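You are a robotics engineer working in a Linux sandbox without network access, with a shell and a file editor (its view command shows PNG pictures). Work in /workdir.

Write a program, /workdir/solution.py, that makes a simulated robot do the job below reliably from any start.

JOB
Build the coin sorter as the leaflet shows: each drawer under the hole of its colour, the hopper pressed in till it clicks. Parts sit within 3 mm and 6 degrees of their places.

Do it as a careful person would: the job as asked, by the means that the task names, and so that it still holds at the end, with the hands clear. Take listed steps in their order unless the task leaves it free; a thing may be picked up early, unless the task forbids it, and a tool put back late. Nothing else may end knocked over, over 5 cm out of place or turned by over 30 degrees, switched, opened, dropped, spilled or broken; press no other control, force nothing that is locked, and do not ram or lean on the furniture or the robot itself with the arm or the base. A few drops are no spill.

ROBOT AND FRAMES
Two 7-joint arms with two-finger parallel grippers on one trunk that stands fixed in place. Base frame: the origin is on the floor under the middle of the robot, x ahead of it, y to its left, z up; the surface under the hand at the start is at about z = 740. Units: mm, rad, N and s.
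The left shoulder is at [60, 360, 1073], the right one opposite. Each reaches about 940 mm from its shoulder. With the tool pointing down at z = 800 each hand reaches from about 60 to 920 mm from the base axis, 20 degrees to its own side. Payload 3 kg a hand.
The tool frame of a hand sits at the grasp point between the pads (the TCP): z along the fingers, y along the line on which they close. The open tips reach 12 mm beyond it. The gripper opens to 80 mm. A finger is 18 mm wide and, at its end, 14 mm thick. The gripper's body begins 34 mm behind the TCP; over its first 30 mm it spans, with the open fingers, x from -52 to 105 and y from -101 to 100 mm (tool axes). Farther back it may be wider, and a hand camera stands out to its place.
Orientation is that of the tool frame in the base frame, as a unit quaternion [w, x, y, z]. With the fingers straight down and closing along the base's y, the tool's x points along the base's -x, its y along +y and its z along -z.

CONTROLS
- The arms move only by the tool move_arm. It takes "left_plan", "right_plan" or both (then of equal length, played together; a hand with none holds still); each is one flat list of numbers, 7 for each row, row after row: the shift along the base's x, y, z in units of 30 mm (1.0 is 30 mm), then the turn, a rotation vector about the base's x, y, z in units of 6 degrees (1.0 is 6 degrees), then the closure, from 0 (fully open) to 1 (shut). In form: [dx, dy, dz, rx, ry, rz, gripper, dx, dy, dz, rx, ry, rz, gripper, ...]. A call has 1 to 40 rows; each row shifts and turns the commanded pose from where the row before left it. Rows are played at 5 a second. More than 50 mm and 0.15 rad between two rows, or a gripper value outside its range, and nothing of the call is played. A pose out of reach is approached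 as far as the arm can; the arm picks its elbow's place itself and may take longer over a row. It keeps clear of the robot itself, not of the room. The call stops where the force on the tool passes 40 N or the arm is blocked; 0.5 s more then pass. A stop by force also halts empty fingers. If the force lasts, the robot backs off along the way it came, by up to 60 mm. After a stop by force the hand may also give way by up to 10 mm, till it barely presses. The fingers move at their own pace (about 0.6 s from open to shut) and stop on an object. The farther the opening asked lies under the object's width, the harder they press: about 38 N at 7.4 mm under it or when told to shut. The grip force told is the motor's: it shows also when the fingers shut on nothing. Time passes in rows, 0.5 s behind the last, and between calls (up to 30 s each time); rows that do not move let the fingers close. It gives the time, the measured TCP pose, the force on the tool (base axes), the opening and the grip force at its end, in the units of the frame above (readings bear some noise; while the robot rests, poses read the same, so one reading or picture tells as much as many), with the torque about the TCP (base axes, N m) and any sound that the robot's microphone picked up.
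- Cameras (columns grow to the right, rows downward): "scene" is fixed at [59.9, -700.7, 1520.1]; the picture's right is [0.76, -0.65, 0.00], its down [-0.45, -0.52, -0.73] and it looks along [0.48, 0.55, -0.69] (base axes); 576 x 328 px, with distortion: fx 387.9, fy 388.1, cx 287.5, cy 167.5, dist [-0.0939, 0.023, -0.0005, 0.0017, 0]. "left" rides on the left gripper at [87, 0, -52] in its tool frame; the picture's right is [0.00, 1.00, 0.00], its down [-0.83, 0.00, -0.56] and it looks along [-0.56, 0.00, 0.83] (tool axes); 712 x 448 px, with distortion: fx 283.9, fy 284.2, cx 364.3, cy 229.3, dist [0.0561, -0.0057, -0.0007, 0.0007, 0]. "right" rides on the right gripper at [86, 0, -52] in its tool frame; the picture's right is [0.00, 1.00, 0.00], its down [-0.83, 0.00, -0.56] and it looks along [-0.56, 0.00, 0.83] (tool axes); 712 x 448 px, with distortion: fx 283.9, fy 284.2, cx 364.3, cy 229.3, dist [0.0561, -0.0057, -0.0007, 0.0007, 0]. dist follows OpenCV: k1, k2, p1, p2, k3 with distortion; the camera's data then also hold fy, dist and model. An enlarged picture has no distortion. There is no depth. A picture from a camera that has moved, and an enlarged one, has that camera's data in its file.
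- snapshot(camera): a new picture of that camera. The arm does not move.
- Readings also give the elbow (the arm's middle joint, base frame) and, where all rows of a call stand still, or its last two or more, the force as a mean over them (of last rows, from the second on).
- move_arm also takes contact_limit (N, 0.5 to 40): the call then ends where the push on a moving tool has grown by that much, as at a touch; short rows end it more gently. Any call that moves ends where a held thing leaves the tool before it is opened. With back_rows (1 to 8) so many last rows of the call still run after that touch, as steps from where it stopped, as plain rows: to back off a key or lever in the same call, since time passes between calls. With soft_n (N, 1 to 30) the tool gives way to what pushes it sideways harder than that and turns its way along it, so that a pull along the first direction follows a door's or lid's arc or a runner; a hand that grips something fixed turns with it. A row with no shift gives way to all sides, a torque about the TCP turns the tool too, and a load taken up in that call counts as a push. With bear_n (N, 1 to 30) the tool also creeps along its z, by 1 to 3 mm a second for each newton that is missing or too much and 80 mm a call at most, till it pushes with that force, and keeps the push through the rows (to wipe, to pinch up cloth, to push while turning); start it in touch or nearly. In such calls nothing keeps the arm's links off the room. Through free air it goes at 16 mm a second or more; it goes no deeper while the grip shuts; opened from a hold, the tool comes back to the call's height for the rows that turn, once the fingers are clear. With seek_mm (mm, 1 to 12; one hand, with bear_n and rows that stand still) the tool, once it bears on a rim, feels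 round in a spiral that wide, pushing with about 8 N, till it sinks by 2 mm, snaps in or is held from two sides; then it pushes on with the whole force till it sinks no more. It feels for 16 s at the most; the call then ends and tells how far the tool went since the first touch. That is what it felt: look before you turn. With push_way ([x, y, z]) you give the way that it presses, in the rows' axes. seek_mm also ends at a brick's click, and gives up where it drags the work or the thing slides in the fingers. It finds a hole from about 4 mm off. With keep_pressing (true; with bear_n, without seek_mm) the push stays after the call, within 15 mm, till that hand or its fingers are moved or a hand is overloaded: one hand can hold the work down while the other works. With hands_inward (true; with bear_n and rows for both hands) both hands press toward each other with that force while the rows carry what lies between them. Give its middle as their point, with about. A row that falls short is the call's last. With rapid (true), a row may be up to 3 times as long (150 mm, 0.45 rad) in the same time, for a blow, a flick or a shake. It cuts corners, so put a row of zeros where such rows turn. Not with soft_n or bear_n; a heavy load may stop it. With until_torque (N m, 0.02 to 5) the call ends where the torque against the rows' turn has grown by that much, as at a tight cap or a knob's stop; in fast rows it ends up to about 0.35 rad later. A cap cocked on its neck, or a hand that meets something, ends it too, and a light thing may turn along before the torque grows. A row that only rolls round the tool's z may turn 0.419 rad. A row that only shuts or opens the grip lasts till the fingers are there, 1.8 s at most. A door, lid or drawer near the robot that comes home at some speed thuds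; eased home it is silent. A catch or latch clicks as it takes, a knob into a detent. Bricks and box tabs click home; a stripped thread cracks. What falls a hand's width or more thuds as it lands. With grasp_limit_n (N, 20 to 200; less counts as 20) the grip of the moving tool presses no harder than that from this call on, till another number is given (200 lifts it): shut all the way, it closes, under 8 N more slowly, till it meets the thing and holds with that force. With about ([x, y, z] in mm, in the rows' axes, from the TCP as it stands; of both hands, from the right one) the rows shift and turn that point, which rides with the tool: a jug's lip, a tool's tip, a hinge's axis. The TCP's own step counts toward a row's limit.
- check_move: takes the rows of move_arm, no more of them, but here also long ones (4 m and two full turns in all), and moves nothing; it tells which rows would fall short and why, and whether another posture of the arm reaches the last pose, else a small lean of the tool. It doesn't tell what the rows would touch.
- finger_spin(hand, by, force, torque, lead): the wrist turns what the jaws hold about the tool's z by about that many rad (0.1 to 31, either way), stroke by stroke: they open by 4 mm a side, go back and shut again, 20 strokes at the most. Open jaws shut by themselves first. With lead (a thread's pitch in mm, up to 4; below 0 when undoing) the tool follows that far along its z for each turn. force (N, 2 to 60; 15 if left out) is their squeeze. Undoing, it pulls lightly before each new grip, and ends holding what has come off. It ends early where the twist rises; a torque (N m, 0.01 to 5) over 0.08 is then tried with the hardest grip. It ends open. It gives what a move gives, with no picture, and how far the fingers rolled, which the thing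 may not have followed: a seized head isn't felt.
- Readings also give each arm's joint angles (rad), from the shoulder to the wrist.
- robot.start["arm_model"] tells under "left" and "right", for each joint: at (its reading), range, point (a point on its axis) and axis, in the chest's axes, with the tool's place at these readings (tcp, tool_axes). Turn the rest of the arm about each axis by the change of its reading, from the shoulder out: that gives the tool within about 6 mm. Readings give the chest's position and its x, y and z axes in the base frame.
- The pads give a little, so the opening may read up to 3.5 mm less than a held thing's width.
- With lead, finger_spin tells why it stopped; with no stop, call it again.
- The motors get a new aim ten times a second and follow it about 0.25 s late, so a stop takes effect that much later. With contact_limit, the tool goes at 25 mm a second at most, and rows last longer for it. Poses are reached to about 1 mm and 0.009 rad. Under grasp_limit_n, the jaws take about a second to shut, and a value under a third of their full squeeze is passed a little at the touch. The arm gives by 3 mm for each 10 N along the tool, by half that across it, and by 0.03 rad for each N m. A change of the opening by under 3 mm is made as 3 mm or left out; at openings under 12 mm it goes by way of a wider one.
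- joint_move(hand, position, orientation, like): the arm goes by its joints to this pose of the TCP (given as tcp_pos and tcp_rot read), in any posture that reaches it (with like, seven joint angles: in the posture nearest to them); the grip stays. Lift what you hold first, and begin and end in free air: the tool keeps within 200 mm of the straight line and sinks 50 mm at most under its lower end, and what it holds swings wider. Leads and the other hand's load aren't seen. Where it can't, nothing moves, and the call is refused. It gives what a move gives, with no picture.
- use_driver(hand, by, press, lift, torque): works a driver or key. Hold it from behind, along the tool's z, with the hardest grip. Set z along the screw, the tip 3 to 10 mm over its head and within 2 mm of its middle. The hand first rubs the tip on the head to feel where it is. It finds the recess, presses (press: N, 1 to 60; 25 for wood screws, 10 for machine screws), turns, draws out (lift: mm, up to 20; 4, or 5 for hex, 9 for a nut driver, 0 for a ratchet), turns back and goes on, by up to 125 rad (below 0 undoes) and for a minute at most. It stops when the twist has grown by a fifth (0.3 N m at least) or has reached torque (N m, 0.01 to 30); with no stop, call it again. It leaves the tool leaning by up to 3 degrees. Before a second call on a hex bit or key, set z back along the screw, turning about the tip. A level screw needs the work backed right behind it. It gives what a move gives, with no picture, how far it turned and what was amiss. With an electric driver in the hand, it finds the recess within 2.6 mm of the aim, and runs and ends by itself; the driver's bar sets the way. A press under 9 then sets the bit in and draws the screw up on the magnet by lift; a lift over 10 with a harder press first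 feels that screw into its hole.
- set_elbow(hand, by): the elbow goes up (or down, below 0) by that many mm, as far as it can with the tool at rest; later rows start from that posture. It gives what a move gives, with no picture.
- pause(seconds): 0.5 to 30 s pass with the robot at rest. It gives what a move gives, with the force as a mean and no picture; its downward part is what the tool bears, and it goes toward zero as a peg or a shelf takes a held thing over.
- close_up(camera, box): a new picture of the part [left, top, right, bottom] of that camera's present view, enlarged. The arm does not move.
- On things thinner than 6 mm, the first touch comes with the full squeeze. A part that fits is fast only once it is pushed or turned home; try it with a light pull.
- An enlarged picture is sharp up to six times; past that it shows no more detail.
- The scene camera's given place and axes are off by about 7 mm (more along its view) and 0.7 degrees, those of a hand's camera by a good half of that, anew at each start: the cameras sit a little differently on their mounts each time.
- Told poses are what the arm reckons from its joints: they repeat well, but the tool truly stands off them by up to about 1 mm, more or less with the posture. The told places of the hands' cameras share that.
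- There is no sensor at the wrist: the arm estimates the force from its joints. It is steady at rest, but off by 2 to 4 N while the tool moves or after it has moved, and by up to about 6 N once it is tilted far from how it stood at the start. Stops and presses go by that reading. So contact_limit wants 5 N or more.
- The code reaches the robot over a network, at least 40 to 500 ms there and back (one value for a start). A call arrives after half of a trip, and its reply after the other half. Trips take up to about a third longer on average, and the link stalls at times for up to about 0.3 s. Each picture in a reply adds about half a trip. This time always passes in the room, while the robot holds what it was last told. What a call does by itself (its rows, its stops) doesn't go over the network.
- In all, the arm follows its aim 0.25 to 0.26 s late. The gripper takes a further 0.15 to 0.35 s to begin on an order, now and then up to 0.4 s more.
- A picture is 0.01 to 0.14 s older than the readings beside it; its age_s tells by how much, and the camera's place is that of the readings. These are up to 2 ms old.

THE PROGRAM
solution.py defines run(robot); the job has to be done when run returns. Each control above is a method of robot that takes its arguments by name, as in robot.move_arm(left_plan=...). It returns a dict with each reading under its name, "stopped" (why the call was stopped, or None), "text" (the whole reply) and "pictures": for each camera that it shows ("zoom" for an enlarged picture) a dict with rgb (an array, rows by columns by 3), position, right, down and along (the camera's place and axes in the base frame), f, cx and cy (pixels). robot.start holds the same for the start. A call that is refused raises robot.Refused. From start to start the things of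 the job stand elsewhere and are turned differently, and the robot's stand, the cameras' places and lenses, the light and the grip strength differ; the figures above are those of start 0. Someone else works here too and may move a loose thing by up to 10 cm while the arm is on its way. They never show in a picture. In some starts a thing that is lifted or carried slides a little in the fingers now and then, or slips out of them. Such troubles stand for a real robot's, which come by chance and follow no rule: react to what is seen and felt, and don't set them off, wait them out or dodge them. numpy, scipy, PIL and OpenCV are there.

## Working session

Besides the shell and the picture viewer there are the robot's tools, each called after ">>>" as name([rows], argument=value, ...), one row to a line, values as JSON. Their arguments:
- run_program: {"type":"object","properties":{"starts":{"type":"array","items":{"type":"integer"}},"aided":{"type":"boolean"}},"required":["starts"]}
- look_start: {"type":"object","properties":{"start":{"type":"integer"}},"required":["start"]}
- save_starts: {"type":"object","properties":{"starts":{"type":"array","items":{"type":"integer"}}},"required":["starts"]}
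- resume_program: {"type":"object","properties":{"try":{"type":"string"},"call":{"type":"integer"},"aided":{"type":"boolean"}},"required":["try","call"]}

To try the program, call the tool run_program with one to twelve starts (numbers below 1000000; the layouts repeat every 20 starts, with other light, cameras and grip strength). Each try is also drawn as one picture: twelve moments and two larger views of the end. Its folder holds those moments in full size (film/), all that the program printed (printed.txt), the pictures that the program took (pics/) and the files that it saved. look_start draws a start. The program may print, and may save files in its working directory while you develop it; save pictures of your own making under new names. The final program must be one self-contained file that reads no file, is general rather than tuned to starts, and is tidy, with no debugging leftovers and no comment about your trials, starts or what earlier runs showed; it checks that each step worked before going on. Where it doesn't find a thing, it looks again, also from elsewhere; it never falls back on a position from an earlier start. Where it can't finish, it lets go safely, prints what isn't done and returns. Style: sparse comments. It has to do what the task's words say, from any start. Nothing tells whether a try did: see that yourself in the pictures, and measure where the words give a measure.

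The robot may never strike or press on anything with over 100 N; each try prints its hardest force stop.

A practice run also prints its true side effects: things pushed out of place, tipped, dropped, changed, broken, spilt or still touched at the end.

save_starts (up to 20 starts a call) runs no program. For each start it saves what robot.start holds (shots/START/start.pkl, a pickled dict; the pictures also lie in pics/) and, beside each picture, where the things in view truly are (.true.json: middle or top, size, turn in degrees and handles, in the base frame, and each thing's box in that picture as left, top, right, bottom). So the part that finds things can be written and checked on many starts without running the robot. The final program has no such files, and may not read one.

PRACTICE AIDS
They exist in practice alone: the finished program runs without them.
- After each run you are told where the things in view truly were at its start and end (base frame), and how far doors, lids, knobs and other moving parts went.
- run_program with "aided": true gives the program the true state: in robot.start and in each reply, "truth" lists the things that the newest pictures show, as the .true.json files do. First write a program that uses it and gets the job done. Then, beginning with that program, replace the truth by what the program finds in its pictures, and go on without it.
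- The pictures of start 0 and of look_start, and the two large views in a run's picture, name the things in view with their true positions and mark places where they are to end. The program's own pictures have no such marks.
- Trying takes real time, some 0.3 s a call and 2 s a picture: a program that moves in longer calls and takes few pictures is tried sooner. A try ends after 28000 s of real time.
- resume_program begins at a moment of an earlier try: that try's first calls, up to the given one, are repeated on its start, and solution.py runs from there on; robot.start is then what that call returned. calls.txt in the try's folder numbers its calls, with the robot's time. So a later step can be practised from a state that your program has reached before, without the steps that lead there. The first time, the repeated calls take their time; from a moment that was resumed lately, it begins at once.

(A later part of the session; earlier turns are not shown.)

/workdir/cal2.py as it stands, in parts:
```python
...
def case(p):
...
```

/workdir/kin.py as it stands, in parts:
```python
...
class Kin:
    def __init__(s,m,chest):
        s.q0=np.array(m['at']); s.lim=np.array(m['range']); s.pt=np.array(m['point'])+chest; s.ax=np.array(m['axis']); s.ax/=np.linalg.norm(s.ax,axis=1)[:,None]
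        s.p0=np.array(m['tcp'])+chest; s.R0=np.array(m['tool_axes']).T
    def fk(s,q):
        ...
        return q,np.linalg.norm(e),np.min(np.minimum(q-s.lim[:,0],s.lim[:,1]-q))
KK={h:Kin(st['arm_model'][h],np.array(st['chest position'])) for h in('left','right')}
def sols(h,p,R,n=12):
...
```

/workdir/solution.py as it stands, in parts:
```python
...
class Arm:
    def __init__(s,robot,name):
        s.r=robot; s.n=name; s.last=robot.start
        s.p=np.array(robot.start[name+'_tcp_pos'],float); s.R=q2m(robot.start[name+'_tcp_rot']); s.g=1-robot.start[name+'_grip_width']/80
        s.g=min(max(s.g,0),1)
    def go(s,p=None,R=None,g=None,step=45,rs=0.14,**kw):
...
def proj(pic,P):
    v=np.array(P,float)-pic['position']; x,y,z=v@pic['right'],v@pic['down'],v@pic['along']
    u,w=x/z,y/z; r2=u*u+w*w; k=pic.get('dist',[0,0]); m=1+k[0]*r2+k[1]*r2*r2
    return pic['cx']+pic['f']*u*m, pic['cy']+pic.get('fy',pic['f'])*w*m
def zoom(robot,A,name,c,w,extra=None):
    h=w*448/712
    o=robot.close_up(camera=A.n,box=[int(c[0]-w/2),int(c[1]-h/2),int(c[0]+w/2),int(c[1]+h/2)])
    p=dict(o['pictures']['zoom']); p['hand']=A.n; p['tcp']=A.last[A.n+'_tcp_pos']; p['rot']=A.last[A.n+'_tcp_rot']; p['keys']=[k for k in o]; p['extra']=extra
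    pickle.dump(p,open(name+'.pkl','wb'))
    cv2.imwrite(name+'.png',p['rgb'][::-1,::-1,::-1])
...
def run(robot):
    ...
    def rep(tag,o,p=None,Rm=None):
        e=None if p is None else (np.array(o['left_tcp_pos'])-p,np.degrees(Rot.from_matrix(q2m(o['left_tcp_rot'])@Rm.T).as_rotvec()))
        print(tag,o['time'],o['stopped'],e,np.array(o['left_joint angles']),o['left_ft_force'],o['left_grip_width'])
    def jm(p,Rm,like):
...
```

```bash
mkdir -p /workdir/src; cd /workdir; cat > src/10_geom.py <<'E'
"""Build the coin sorter: dividers, ramp, pane, drawers, lid, hopper.

Lengths are mm, angles degrees, poses 4x4 matrices. The case frame has its origin on
the middle of the case's floor, x toward the back wall and y toward the green bay.
"""
import itertools

import cv2
import numpy as np
from scipy.optimize import least_squares
from scipy.spatial.transform import Rotation


class Trouble(Exception):
    """A step did not work out."""


# ---------------------------------------------------------------- geometry

def at(x=0.0, y=0.0, z=0.0):
    T = np.eye(4)
    T[:3, 3] = x, y, z
    return T


def twist(move, turn):
    T = at(*move)
    T[:3, :3] = Rotation.from_rotvec(turn, degrees=True).as_matrix()
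    return T


def rx(a):
    return twist((0, 0, 0), (a, 0, 0))


def ry(a):
    return twist((0, 0, 0), (0, a, 0))


def rz(a):
    return twist((0, 0, 0), (0, 0, a))


inv, norm = np.linalg.inv, np.linalg.norm
DOWN = ry(180)


def put(T, points):
    return np.asarray(points, float) @ T[:3, :3].T + T[:3, 3]


def delta(A, B):
    """Shift and turn, in base axes, that take pose A to pose B."""
    return B[:3, 3] - A[:3, 3], Rotation.from_matrix(B[:3, :3] @ A[:3, :3].T).as_rotvec(degrees=True)


def near(A, B, mm, degrees):
    move, turn = delta(A, B)
    return norm(move) <= mm and norm(turn) <= degrees


def nudged(T, move, turn, about=None):
    about = T[:3, 3] if about is None else about
    return twist(about + move, turn) @ at(*-about) @ T


def line(A, B, step=8.0):
    move, turn = delta(A, B)
    n = int(max(norm(move) / step, norm(turn) / 5)) + 1
    return [nudged(A, move * t, turn * t) for t in np.linspace(0, 1, n + 1)]


def box(xs, ys, zs):
    """A box is the matrix that maps the cube from -1 to 1 onto it."""
    spans = np.array([xs, ys, zs], float)
    return at(*spans.mean(1)) @ np.diag([*np.ptp(spans, axis=1) / 2, 1])


CUBE = np.array(list(itertools.product((-1, 1), repeat=3)), float)
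NOTHING = np.zeros((0, 4, 4))


def corners(boxes):
    return np.vstack([put(b, CUBE) for b in boxes])


def clearance(A, B, enough=60.0):
    """Least gap between two sets of boxes, by separating axes."""
    d = B[None, :, :3, 3] - A[:, None, :3, 3]
    size_a, size_b = norm(A[:, :3, :3], axis=(1, 2)), norm(B[:, :3, :3], axis=(1, 2))
    i, j = np.nonzero(norm(d, axis=2) - size_a[:, None] - size_b < enough)
    if not len(i):
        return enough
    a, b = A[i, :3, :3].swapaxes(1, 2), B[j, :3, :3].swapaxes(1, 2)
    axes = np.concatenate([a, b, np.cross(a[:, :, None], b[:, None]).reshape(-1, 9, 3), d[i, j, None]], 1)
    axes /= norm(axes, axis=2, keepdims=True) + 1e-9
    reach = np.abs(axes @ np.concatenate([a, b], 1).swapaxes(1, 2)).sum(2)
    gaps = np.abs(axes @ d[i, j, :, None])[..., 0] - reach
    return min(enough, np.where(norm(axes, axis=2) > 0.5, gaps, -1e3).max(1).min())


def in_sight(points, eye, boxes, skin=0.15):
    """Which points the eye sees past the boxes, these shrunk by skin."""
    if not len(boxes):
        return np.ones(len(points), bool)
    W = inv(boxes)
    half = (1 - skin / norm(boxes[:, :3, :3], axis=1))[:, None]
    start = points @ W[:, :3, :3].swapaxes(1, 2) + W[:, None, :3, 3]
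    ray = (W[:, :3, :3] @ eye + W[:, :3, 3])[:, None] - start + 1e-12
    a, b = (-half - start) / ray, (half - start) / ray
    return ~(np.minimum(a, b).max(2).clip(0) < np.maximum(a, b).min(2).clip(None, 1)).any(0)


E
cat > src/20_kit.py <<'E'
# ---------------------------------------------------------------- the kit

class Shape:
    """Solid boxes, and points with directions along the edges that a camera can see."""

    def __init__(self):
        self.boxes, self.points, self.ways = NOTHING, np.zeros((0, 3)), np.zeros((0, 3))

    def solid(self, xs, ys, zs):
        self.boxes = np.vstack([self.boxes, [box(xs, ys, zs)]])

    def edges(self, *path, step=3.0):
        for a, b in itertools.pairwise(np.array(path, float)):
            n = max(2, round(norm(b - a) / step))
            t = np.linspace(0, 1, n + 2)[1:-1, None]
            self.points = np.vstack([self.points, a + t * (b - a)])
            self.ways = np.vstack([self.ways, [(b - a) / norm(b - a)] * n])

    def outline(self, polygon, z, step=3.0):
        self.edges(*[(x, y, z) for x, y in [*polygon, polygon[0]]], step=step)

    def prism(self, polygon, zs, step=3.0):
        for z in zs:
            self.outline(polygon, z, step)
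        for x, y in polygon:
            self.edges((x, y, zs[0]), (x, y, zs[1]), step=step)

    def ring(self, x, y, z, radius, aspect=1.0, n=28):
        a = np.arange(n) * 2 * np.pi / n
        ways = np.c_[-np.sin(a), aspect * np.cos(a), 0 * a]
        self.points = np.vstack([self.points, radius * np.c_[np.cos(a), aspect * np.sin(a), 0 * a] + (x, y, z)])
        self.ways = np.vstack([self.ways, ways / norm(ways, axis=1)[:, None]])


def rectangle(xs, ys):
    return [(xs[0], ys[0]), (xs[1], ys[0]), (xs[1], ys[1]), (xs[0], ys[1])]


MAT, RIM = -10.2, 107.7
BAYS = {"green": 59.33, "yellow": 0.0, "red": -59.33}
DOTS_X, SLOT_X, SLOT_Y = -35.95, 12.85, 29.65


def case_shape():
    s = Shape()
    s.solid((-45, 44.8), (-92.7, 92.7), (MAT, 0))
    s.solid((38.8, 44.8), (-92.7, 92.7), (0, RIM))
    s.edges((-22, 92.7, 0), (-45, 92.7, 0), (-45, -92.7, 0), (-22, -92.7, 0), step=4)
    s.edges((-22, 86.8, 0), (38.8, 86.8, 0), (38.8, -86.8, 0), (-22, -86.8, 0), step=6)
    s.outline([(-22, 92.7), (44.8, 92.7), (44.8, -92.7), (-22, -92.7),
               (-22, -86.8), (38.8, -86.8), (38.8, 86.8), (-22, 86.8)], RIM, step=5)
    for side in (1, -1):
        s.solid((-22, 44.8), (side * 86.8, side * 92.7), (0, RIM))
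        s.solid((-21.2, -18.1), (side * 81.9, side * 86.8), (30, RIM))
        s.solid((-14.1, -10.9), (side * 81.9, side * 86.8), (30, RIM))
        s.edges((-22, side * 86.8, 28), (-22, side * 86.8, 0), (-22, side * 92.7, 0),
                (-22, side * 92.7, RIM), step=5)
        s.outline(rectangle((-2.28, 27.95), (side * SLOT_Y - 2.13, side * SLOT_Y + 2.13)), 0)
    for y in BAYS.values():
        s.ring(DOTS_X, y, 0, 5.89, 1.5, 20)
    return s


CASE = case_shape()
HOLDERS = {"tall divider": (46.2, 164.6), "short divider": (-38.7, 164.6), "pane": (65.8, -262.0)}
BOARD = np.array(
    [box((-214, 96), (-380, 380), (MAT - 7, MAT)), box((-330, 500), (-800, 800), (MAT - 200, MAT - 7))]
    + [at(*HOLDERS[n]) @ box((-7.3, 7.3), (-30.7, 30.7), (MAT, 8.5)) for n in ("tall divider", "short divider")]
    + [at(*HOLDERS["pane"]) @ box((-6.8, 6.8), (-90.8, 90.8), (MAT, 5.8))])


E
cat > src/30_vision.py <<'E'
# ---------------------------------------------------------------- seeing

class View:
    """An undistorted picture with the pose of its camera."""

    def __init__(self, picture, mount=np.eye(4), hands=NOTHING):
        self.rgb = picture["rgb"].astype(np.float32)
        self.f, self.centre = picture["f"], np.array([picture["cx"], picture["cy"]])
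        self.size = np.array(self.rgb.shape[1::-1])
        self.told = at(*picture["position"])
        axes = np.array([picture["right"], picture["down"], picture["along"]]).T
        self.told[:3, :3] = Rotation.from_matrix(axes).as_matrix()
        self.hands = hands
        self.remount(mount)

    def remount(self, mount):
        self.pose = self.told @ mount
        self.eye, self.axes = self.pose[:3, 3], self.pose[:3, :3]

    def project(self, points):
        p = (points - self.eye) @ self.axes
        depth = np.maximum(p[..., 2], 1.0)
        return self.centre + self.f * p[..., :2] / depth[..., None], depth

    def on_level(self, pixel, z):
        ray = self.axes @ np.append((pixel - self.centre) / self.f, 1)
        return self.eye + ray * (z - self.eye[2]) / ray[2]

    def inside(self, pixels, border=4):
        return ((pixels > border) & (pixels < self.size - border)).all(-1)

    def sample(self, image, pixels):
        pixels = pixels.astype(np.float32)
        return cv2.remap(image, pixels[..., 0], pixels[..., 1], cv2.INTER_LINEAR, borderMode=cv2.BORDER_REPLICATE)

    def visible_edges(self, shape, T, others):
        """Indices and image normals of the shape's edge points that this view shows."""
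        points = put(T, shape.points)
        pixels, depth = self.project(points)
        way = self.project(points + shape.ways @ T[:3, :3].T)[0] - pixels
        length = norm(way, axis=1)
        i = np.nonzero(self.inside(pixels) & (length > 0.25 * self.f / depth))[0]
        i = i[in_sight(points[i], self.eye, np.vstack([T @ shape.boxes, others]))]
        i = i[in_sight(points[i], self.eye, self.hands, skin=-1.0)]
        return i, way[i, ::-1] * (-1, 1) / length[i, None]

    def edge_candidates(self, pixels, normals, reach):
        """Offsets and strengths of the three best edges across each point."""
        step = max(0.5, reach / 14)
        image = cv2.GaussianBlur(self.rgb, (0, 0), max(0.8, step))
        offsets = np.arange(-np.ceil(reach / step) - 2, np.ceil(reach / step) + 3) * step
        grid = pixels[:, None] + offsets[:, None] * normals[:, None]
        along = normals[:, None, ::-1] * (-1, 1)
        profile = np.mean([self.sample(image, grid + k * along) for k in (-3, -1.5, 0, 1.5, 3)], 0)
        slope = norm(profile[:, 2:] - profile[:, :-2], axis=2)
        a, b, c = slope[:, :-2], slope[:, 1:-1], slope[:, 2:]
        peaks = np.where((b >= a) & (b > c), b, 0)
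        places = offsets[2:-2] + step * (0.5 * (a - c) / np.minimum(a - 2 * b + c, -1e-6)).clip(-1, 1)
        best = np.argsort(-peaks, axis=1)[:, :3]
        return np.take_along_axis(places, best, 1), np.take_along_axis(peaks, best, 1)


def fit(shape, T, views, others=NOTHING, reach=3.0, slack=(20, 20, 20, 20, 20, 20), axes=np.eye(4), contrast=10.0):
    """Pull a shape onto the edges in the views; slack (in axes) says how far it may go.

    Returns the pose and the share of its visible edge points that lie on an edge.
    """
    start, pivot = T, shape.points.mean(0)
    stiff = np.kron(np.eye(2), axes[:3, :3].T) / np.array(slack, float)[:, None]
    stiff = stiff.T @ stiff
    reaches = [reach * 0.55 ** k for k in range(8) if reach * 0.55 ** k > 0.7] + [0.6, 0.6]
    for mm in reaches:
        found = []
        for view in views:
            i, normals = view.visible_edges(shape, T, others)
            if len(i):
                pixels, depth = view.project(put(T, shape.points[i]))
                scale = view.f / np.median(depth)
                span = max(2.0, mm * scale)
                offsets, strength = view.edge_candidates(pixels, normals, span)
                trust = (strength / contrast - 0.15).clip(0, 1) * (1 + strength / contrast) ** 0.15
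                found.append((view, i, normals, (pixels * normals).sum(1)[:, None] + offsets, trust, span, scale))
        if sum(len(f[1]) for f in found) < 12:
            return start, 0.0
        for soften in (1.0, 0.7, 0.5, 0.35, 0.25):
            middle = put(T, pivot)
            moved = np.r_[middle - put(start, pivot), delta(start, T)[1]]
            H, g, hits = stiff.copy(), stiff @ moved, []
            for view, i, normals, places, trust, span, scale in found:
                points = put(T, shape.points[i])
                pixels, depth = view.project(points)
                errors = (pixels * normals).sum(1)[:, None] - places
                weights = trust / (1 + (errors / max(0.8, soften * span)) ** 2) ** 2
                pick = np.arange(len(i)), weights.argmax(1)
                pull = np.c_[view.f * normals, -((pixels - view.centre) * normals).sum(1)] @ view.axes.T
                pull /= depth[:, None]
                J = np.c_[pull, np.radians(np.cross(points - middle, pull))]
                w = weights[pick] / (0.5 + (0.3 * scale) ** 2)
                H, g = H + J.T @ (J * w[:, None]), g + J.T @ (w * errors[pick])
                hits.append((trust * (np.abs(errors) < max(0.9, 0.35 * scale))).max(1).clip(0, 0.5) * 2)
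            step = -np.linalg.solve(H, g)
            T = nudged(T, step[:3], step[3:], middle)
    return T, np.concatenate(hits).mean()


def best_guesses(shape, guesses, view, others=NOTHING, blur=1.0, count=3, contrast=10.0):
    """The few distinct poses among many whose edges lie best on those of the view."""
    i, normals = view.visible_edges(shape, guesses[len(guesses) // 2], others)
    if len(i) < 12:
        return [guesses[len(guesses) // 2]]
    keep = slice(None, None, len(i) // 160 + 1)
    points, normals = shape.points[i[keep]], normals[keep]
    scale = view.f / view.project(guesses[0][:3, 3])[1]
    image = cv2.GaussianBlur(view.rgb, (0, 0), 1.0)
    gx, gy = cv2.Sobel(image, -1, 1, 0) / 8, cv2.Sobel(image, -1, 0, 1) / 8
    bins = np.round(np.arctan2(normals[:, 1], normals[:, 0]) * 12 / np.pi).astype(int) % 12
    pixels = view.project(points @ guesses[:, :3, :3].swapaxes(1, 2) + guesses[:, None, :3, 3])[0]
    pixels = pixels.round().astype(int).clip(0, view.size - 1)
    score = np.zeros(len(guesses))
    for k in set(bins):
        c, s = np.cos(k * np.pi / 12), np.sin(k * np.pi / 12)
        edge = ((norm(gx * c + gy * s, axis=2) - norm(gy * c - gx * s, axis=2)) / contrast).clip(0, 1)
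        edge = cv2.GaussianBlur(edge.astype(np.float32), (0, 0), max(0.8, 0.6 * blur * scale))
        score += edge[pixels[:, bins == k, 1], pixels[:, bins == k, 0]].sum(1)
    chosen = []
    for k in np.argsort(-score)[:300]:
        if len(chosen) < count and not any(near(guesses[k], T, 2.5 * blur, 3 * blur) for T in chosen):
            chosen.append(guesses[k])
    return chosen


def spread(T, axes, **ranges):
    """Poses around T: a grid of (limit, step) along x, y, z and about a, b, c of a frame."""
    grids = [np.arange(-ranges[k][0], ranges[k][0] + 1e-6, ranges[k][1]) if k in ranges else [0.0] for k in "xyzabc"]
    grid = np.array(list(itertools.product(*grids)))
    moves = np.tile(np.eye(4), (len(grid), 1, 1))
    moves[:, :3, 3] = grid[:, :3]
    moves[:, :3, :3] = Rotation.from_rotvec(grid[:, 3:], degrees=True).as_matrix()
    return axes @ moves @ inv(axes) @ T


def search(shape, guesses, views, others=NOTHING, blur=1.0, contrast=10.0, **options):
    starts = best_guesses(shape, guesses, views[0], others, blur, contrast=contrast)
    return max((fit(shape, T, views, others, 2 * blur, contrast=contrast, **options) for T in starts),
               key=lambda result: result[1])


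def tints(rgb):
    """Masks of the kit's colours."""
    h, s, v = cv2.split(cv2.cvtColor(cv2.GaussianBlur(rgb, (0, 0), 0.7) / 255, cv2.COLOR_RGB2HSV))
    return {"green": (h > 75) & (h < 135) & (s > 0.36),
            "yellow": (h > 36) & (h < 66) & (s > 0.6),
            "red": ((h < 12) | (h > 335)) & (s > 0.42)}


def find_dots(view, level):
    """A rough pose of the case from the three coloured dots on its apron."""
    spots, masks = [], tints(view.rgb)
    for colour in BAYS:
        _, _, stats, centres = cv2.connectedComponentsWithStats(masks[colour].astype(np.uint8))
        places = [view.on_level(c, level) for c in centres[1:]]
        spots.append([p for p, area in zip(places, stats[1:, 4]) if 50 < area * (norm(p - view.eye) / view.f) ** 2 < 400])
    for green, yellow, red in itertools.product(*spots):
        row = green - red
        if abs(norm(row) - 2 * BAYS["green"]) < 9 and norm(green + red - 2 * yellow) < 8:
            yield at(*(green + red) / 2) @ rz(np.degrees(np.arctan2(-row[0], row[1]))) @ at(-DOTS_X)


E
cat > src/40_arm.py <<'E'
# ---------------------------------------------------------------- the arms

LENS = at(87, 0, -52) @ ry(-34) @ rz(90)
HAND = np.array([box((-21, 21), (-102, 102), (-60, -34)), box((-31, 31), (-104, 104), (-105, -60)),
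                 box((-52, -28), (-18, 18), (-84, -48)), box((-44, 44), (-92, 92), (-200, -112)),
                 at(95, 0, -68) @ ry(-34) @ box((-13, 13), (-14, 14), (-13, 13)),
                 at(56, 0, -84) @ ry(-25) @ box((-30, 30), (-5, 5), (-5, 5))])
FINGER = np.array([box((-9, 9), (0, 14), (-8, 12)), box((-10, 10), (3, 20), (-16, -8)),
                   box((-11, 11), (8, 26), (-34, -16))])


def fingers(width):
    one = at(y=width / 2) @ FINGER
    return np.vstack([one, rz(180) @ one])


def hand_boxes(width):
    return np.vstack([fingers(width), HAND])


def aimed(target, distance, yaw, slant):
    """Tool pose whose camera looks at target, slant degrees off the vertical, toward yaw."""
    return at(*target) @ rz(yaw) @ ry(34 - slant) @ DOWN @ ry(-34) @ at(z=-distance) @ rz(90) @ inv(LENS)


class Arm:
    def __init__(self, robot, name):
        self.robot, self.name, self.side = robot, name, 1 if name == "left" else -1
        model = robot.start["arm_model"][name]
        chest = at(*robot.start["chest position"])
        chest[:3, :3] = np.array(robot.start["chest axes"]).T
        self.zero, self.limits = np.array(model["at"]), np.array(model["range"])
        self.pivots = put(chest, model["point"])
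        self.spins = np.array(model["axis"]) @ chest[:3, :3].T
        self.spins /= norm(self.spins, axis=1)[:, None]
        self.tool = at(*model["tcp"])
        self.tool[:3, :3] = np.array(model["tool_axes"]).T
        self.tool = chest @ self.tool
        self.mount, self.held, self.hold = np.eye(4), None, None
        self.read(robot.start)
        self.grip = float(np.clip(1 - self.width / 80, 0, 1))

    def read(self, reply):
        self.reply = reply
        self.pose = at(*reply[self.name + "_tcp_pos"])
        self.pose[:3, :3] = Rotation.from_quat(np.roll(reply[self.name + "_tcp_rot"], -1)).as_matrix()
        self.joints = np.array(reply[self.name + "_joint angles"])
        self.width = reply[self.name + "_grip_width"]
        self.force = np.array(reply[self.name + "_ft_force"])
        return reply["stopped"]

    def forward(self, q):
        """Tool poses, joint places and joint axes for rows of joint angles."""
        turns = Rotation.from_rotvec((self.spins * (q - self.zero)[..., None]).reshape(-1, 3))
        steps = np.tile(np.eye(4), (len(q), 7, 1, 1))
        steps[..., :3, :3] = turns.as_matrix().reshape(-1, 7, 3, 3)
        steps[..., :3, 3] = self.pivots - (steps[..., :3, :3] @ self.pivots[..., None])[..., 0]
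        for k in range(1, 7):
            steps[:, k] = steps[:, k - 1] @ steps[:, k]
        places = (steps[..., :3, :3] @ self.pivots[..., None])[..., 0] + steps[..., :3, 3]
        return steps[:, 6] @ self.tool, places, (steps[..., :3, :3] @ self.spins[..., None])[..., 0]

    def solve(self, T, q, rounds=50, comfort=1.0):
        """Joint angles for pose T from rows of first guesses, and the room left to their limits."""
        low, high = self.limits.T
        for k in range(rounds):
            poses, places, spins = self.forward(q)
            error = np.c_[(T[:3, 3] - poses[:, :3, 3]) / 300,
                          Rotation.from_matrix(T[:3, :3] @ poses[:, :3, :3].swapaxes(1, 2)).as_rotvec()]
            Jt = np.concatenate([np.cross(spins, poses[:, None, :3, 3] - places) / 300, spins], 2)
            J = Jt.swapaxes(1, 2)
            back = Jt @ inv(J @ Jt + 2e-4 * np.eye(6))
            wish = -0.5 * ((2 * q - low - high) / (high - low)) ** 7 - q * (0, 0, 0.08, 0, 0.01, 0, 0)
            wish = wish[..., None] * comfort * (k < rounds - 6)
            step = (back @ (error[..., None] - J @ wish) + wish)[..., 0]
            q = (q + step / np.maximum(1, np.abs(step).max(1, keepdims=True) / 0.4)).clip(low, high)
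        return q, np.where(norm(error, axis=1) < 3e-3, np.minimum(q - low, high - q).min(1), -1)

    def postures(self, T, then=()):
        """Good postures for pose T from which the poses in then are reached as well."""
        seeds = [[0.4, 0.5, 0, 2.0, q5, 0.9, q7] for q5 in (-1.5, 0, 1.5) for q7 in (-3, -1.5, 0, 1.5)]
        q, room = self.solve(T, np.array([self.joints, *seeds]))
        later = q
        for pose in then:
            later, left = self.solve(pose, later, 14, comfort=0)
            room = np.minimum(room, left)
        cost = 6 * (0.6 - room).clip(0) + np.abs(q[:, 2]) + 0.15 * np.abs(q - self.joints).max(1)
        good = []
        for k in np.argsort(cost):
            if room[k] > 0.12 and all(np.abs(q[k] - other).max() > 0.4 for _, other in good):
                good.append((cost[k], q[k]))
        return good

    def links(self, places):
        """Boxes round the forearm and the wrist."""
        boxes = []
        for a, b, radius in ((places[3], places[4], 60), (places[4], places[6], 52)):
            turn = Rotation.align_vectors([b - a], [(1, 0, 0)])[0].as_rotvec(degrees=True)
            boxes.append(twist(a, turn) @ box((0, norm(b - a) + 45), (-radius, radius), (-radius, radius)))
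        return np.array(boxes)

    def bulk(self):
        """The hand and what it holds, in the tool frame."""
        boxes = hand_boxes(self.width)
        return boxes if self.held is None else np.vstack([boxes, self.hold @ self.held.boxes])

    def rows(self, move, turn, count, **options):
        row = [float(v) for v in (*move / count / 30, *turn / count / 6, self.grip)]
        for first in range(0, count, 40):
            plan = {self.name + "_plan": row * min(40, count - first)}
            if self.read(self.robot.move_arm(**plan, **options)):
                return False
        return True

    def move(self, T, speed=150.0, **options):
        """Go straight to T; False if the move was stopped."""
        move, turn = delta(self.pose, T)
        return self.rows(move, turn, int(max(norm(move), 4 * norm(turn)) * 5 / speed) + 1, **options)

    def settle(self, T, mm=0.3, degrees=0.2):
        for _ in range(4):
            if near(self.pose, T, mm, degrees) or not self.move(T, 40):
                break

    def set_width(self, width):
        self.grip = float(np.clip(1 - width / 80, 0, 1))
        self.rows(np.zeros(3), np.zeros(3), 2)

    def jump(self, T, q):
        turn = np.roll(Rotation.from_matrix(T[:3, :3]).as_quat(), 1)
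        return not self.read(self.robot.joint_move(
            hand=self.name, position=T[:3, 3].tolist(), orientation=turn.tolist(), like=q.tolist()))

    def rest(self, seconds=0.5):
        self.read(self.robot.pause(seconds=seconds))

    def look(self, points=None):
        """A picture, enlarged on the given points."""
        self.rest()
        wide = self.robot.start["pictures"][self.name]
        size = np.array(wide["rgb"].shape[1::-1])
        low, high = np.zeros(2), size
        if points is not None:
            p = put(inv(self.pose @ LENS), points)
            p = p[:, :2] / np.maximum(p[:, 2:], 10)
            p *= 1 + wide["dist"][0] * (p ** 2).sum(1, keepdims=True).clip(0, 2)
            pixels = (p * wide["f"] + (wide["cx"], wide["cy"])).clip(0, size)
            span = size * np.clip(((np.ptp(pixels, axis=0) + 50) / size).max(), 0.2, 1)
            low = ((pixels.min(0) + pixels.max(0) - span) / 2).clip(0, size - span)
            high = low + span
        reply = self.robot.close_up(camera=self.name, box=[int(v) for v in (*low, *high)])
        return View(reply["pictures"]["zoom"], self.mount, self.pose @ fingers(self.width))


E
cat > src/50_cell.py <<'E'
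# ---------------------------------------------------------------- the work place

TABLE = 740.0


class Cell:
    """What is known of the place, and safe travel in it."""

    def __init__(self, robot):
        self.robot = robot
        self.left, self.right = Arm(robot, "left"), Arm(robot, "right")
        self.case = None
        self.poses = {}

    def other(self, arm):
        return self.left if arm is self.right else self.right

    def things(self, *without):
        """Boxes of the case and of the parts that lie or sit somewhere."""
        parts = [T @ part.boxes for part, T in self.poses.items() if part not in without]
        return np.vstack([self.case @ CASE.boxes, *parts])

    def obstacles(self, *without):
        if self.case is None:
            return np.array([box((200, 1200), (-900, 900), (0, TABLE + 160))])
        leaflet = at(124, 0, MAT - 7) @ ry(24) @ box((0, 80), (-360, 360), (0, 295))
        return np.vstack([self.things(*without), self.case @ BOARD, [self.case @ leaflet]])

    def is_clear(self, bulk, poses, margin, obstacles):
        return all(clearance(T @ bulk, obstacles, margin + 1) > margin for T in poses)

    def swing_is_clear(self, arm, q0, q1, obstacles, margin):
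        poses, places, _ = arm.forward(np.linspace(q0, q1, int(np.abs(q1 - q0).max() / 0.08) + 2))
        bulk = arm.bulk()
        return all(clearance(np.vstack([T @ bulk, arm.links(p)]), obstacles, margin + 1) > margin
                   for T, p in zip(poses, places))

    def travel(self, arm, T, then=()):
        """Bring the tool to T through free air, in a posture that also reaches the poses in then."""
        idle = self.other(arm)
        obstacles = np.vstack([self.obstacles(), idle.pose @ idle.bulk()])
        options = arm.postures(T, then)
        for (up, down), (_, q) in itertools.product(LIFTS, options[:3]):
            start, end = at(z=up) @ arm.pose, at(z=down) @ T
            (q0,), (room0,) = arm.solve(start, arm.joints[None], 14, comfort=0)
            (q1,), (room1,) = arm.solve(end, q[None], 14, comfort=0)
            if min(room0, room1) < 0.03 or not self.swing_is_clear(arm, q0, q1, obstacles, 22):
                continue
            if down and not self.is_clear(arm.bulk(), line(end, T, 15), 1.5, obstacles):
                continue
            try:
                if (not up or arm.move(start)) and arm.jump(end, q1) and (not down or arm.move(T)):
                    return
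            except self.robot.Refused:
                continue
            raise Trouble(f"the {arm.name} arm was stopped on its way: {arm.reply['stopped']}")
        raise Trouble(f"the {arm.name} arm has no clear way")

    def park(self, arm):
        T = at(380, 470 * arm.side, TABLE + 400) @ DOWN
        if not near(arm.pose, T, 30, 20):
            self.travel(arm, T)

    def view_from(self, arm, target, distance, directions, points=None):
        """A picture from the first of the (yaw, slant) directions that the arm can take up."""
        for yaw, slant in directions:
            try:
                self.travel(arm, aimed(target, distance, yaw, slant))
            except Trouble:
                continue
            return arm.look(points)
        raise Trouble(f"the {arm.name} camera cannot get a view")

    def find_case(self, arm):
        level = TABLE + 7 - MAT
        for x, y in ((620, -60), (480, -150), (760, -100), (600, 150), (600, -300)):
            view = self.view_from(arm, (x, y, level), 420, [(0, 16), (0, 30)])
            for T in find_dots(view, level):
                T, score = search(CASE, spread(T, T, x=(6, 2), y=(6, 2), c=(3, 1.5)), [view], blur=2.0)
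                if score > 0.55:
                    self.case = T
                    return
        raise Trouble("the case is not in sight")

    def calibrate(self, arm):
        """Find how the hand's camera sits on its mount, and the case, from several views."""
        seen = []
        for distance, yaw, slant, side in ((340, 0, 14, 60), (250, 0, 44, 0), (300, -70, 22, -40),
                                           (260, 180, 0, 0), (330, -130, 0, 30), (300, 50, 30, 0)):
            try:
                view = self.view_from(arm, put(self.case, (0, side * arm.side, 45)), distance,
                                      [(yaw * arm.side, slant)], corners(self.case @ CASE.boxes))
            except Trouble:
                continue
            across = at(*self.case[:3, 3]) @ twist((0, 0, 0), delta(np.eye(4), view.pose)[1])
            T, score = search(CASE, spread(self.case, across, x=(14, 2), y=(14, 2), z=(10, 5)), [view], blur=2.0)
            if score > 0.55:
                seen.append((view.told, inv(view.pose) @ T))
                arm.mount, self.case = solve_mount(seen, self.case)
        if len(seen) < 4:
            raise Trouble(f"the {arm.name} camera could not be calibrated")


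LIFTS = sorted(itertools.product((0, 60, 130, 210), repeat=2), key=sum)


def solve_mount(seen, case):
    """The camera's offset and the level case pose that agree best with all sightings."""
    def unpack(v):
        return twist(v[:3], v[3:6]), at(*v[6:9]) @ rz(v[9])

    def misfit(v):
        mount, T = unpack(v)
        errors = [np.r_[delta(T, told @ mount @ sighting)] / np.repeat((0.4, 0.12), 3) for told, sighting in seen]
        return np.r_[np.ravel(errors), v[:3] / 4, v[3:6] / 0.5]

    first = np.r_[np.zeros(6), case[:3, 3], delta(np.eye(4), case)[1][2]]
    return unpack(least_squares(misfit, first, loss="soft_l1", f_scale=2).x)


E
cat > dev/collect.py <<'E'
import pickle
np.set_printoptions(suppress=True, linewidth=170, precision=2)
def run(robot):
    c = Cell(robot)
    shots = []
    orig = Arm.look
    def look(self, points=None):
        v = orig(self, points); shots.append((self.name, v)); return v
    Arm.look = look
    for arm in (c.right, c.left):
        c.park(c.other(arm))
        if c.case is None:
            c.find_case(arm); print('found', c.case[:3, 3])
        c.calibrate(arm)
        print(arm.name, np.r_[delta(np.eye(4), arm.mount)], np.r_[delta(np.eye(4), c.case)], arm.reply['time'])
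        for y in ((-250, -60) if arm is c.right else (250,)):
            c.view_from(arm, put(c.case, (-100, y, 0)), 330, [(0, 8), (0, 20)])
    pickle.dump(dict(case=c.case, mount={a.name: a.mount for a in (c.left, c.right)}, truth=robot.start.get('truth'),
        shots=[(n, dict(rgb=v.rgb.astype(np.uint8), f=v.f, cx=v.centre[0], cy=v.centre[1], position=v.told[:3, 3], right=v.told[:3, 0], down=v.told[:3, 1], along=v.told[:3, 2]), v.hands) for n, v in shots]), open('shots.pkl', 'wb'))
E
cat src/*.py dev/collect.py > solution.py; python3 -c "
import solution as s, numpy as np
print(s.LENS.round(2)); print((s.aimed((0,0,0),300,0,34)).round(2)); print((s.aimed((0,0,0),300,0,0)@s.LENS).round(2))"
```

```text
[[  0.    -0.83  -0.56  87.  ]
 [  1.     0.     0.     0.  ]
 [  0.    -0.56   0.83 -52.  ]
 [  0.     0.     0.     1.  ]]
[[ -1.    -0.     0.   -80.76]
 [  0.     1.     0.     0.  ]
 [ -0.     0.    -1.   196.71]
 [  0.     0.     0.     1.  ]]
[[ -0.   1.   0.  -0.]
 [  1.   0.   0.   0.]
 [ -0.   0.  -1. 300.]
 [  0.   0.   0.   1.]]
```

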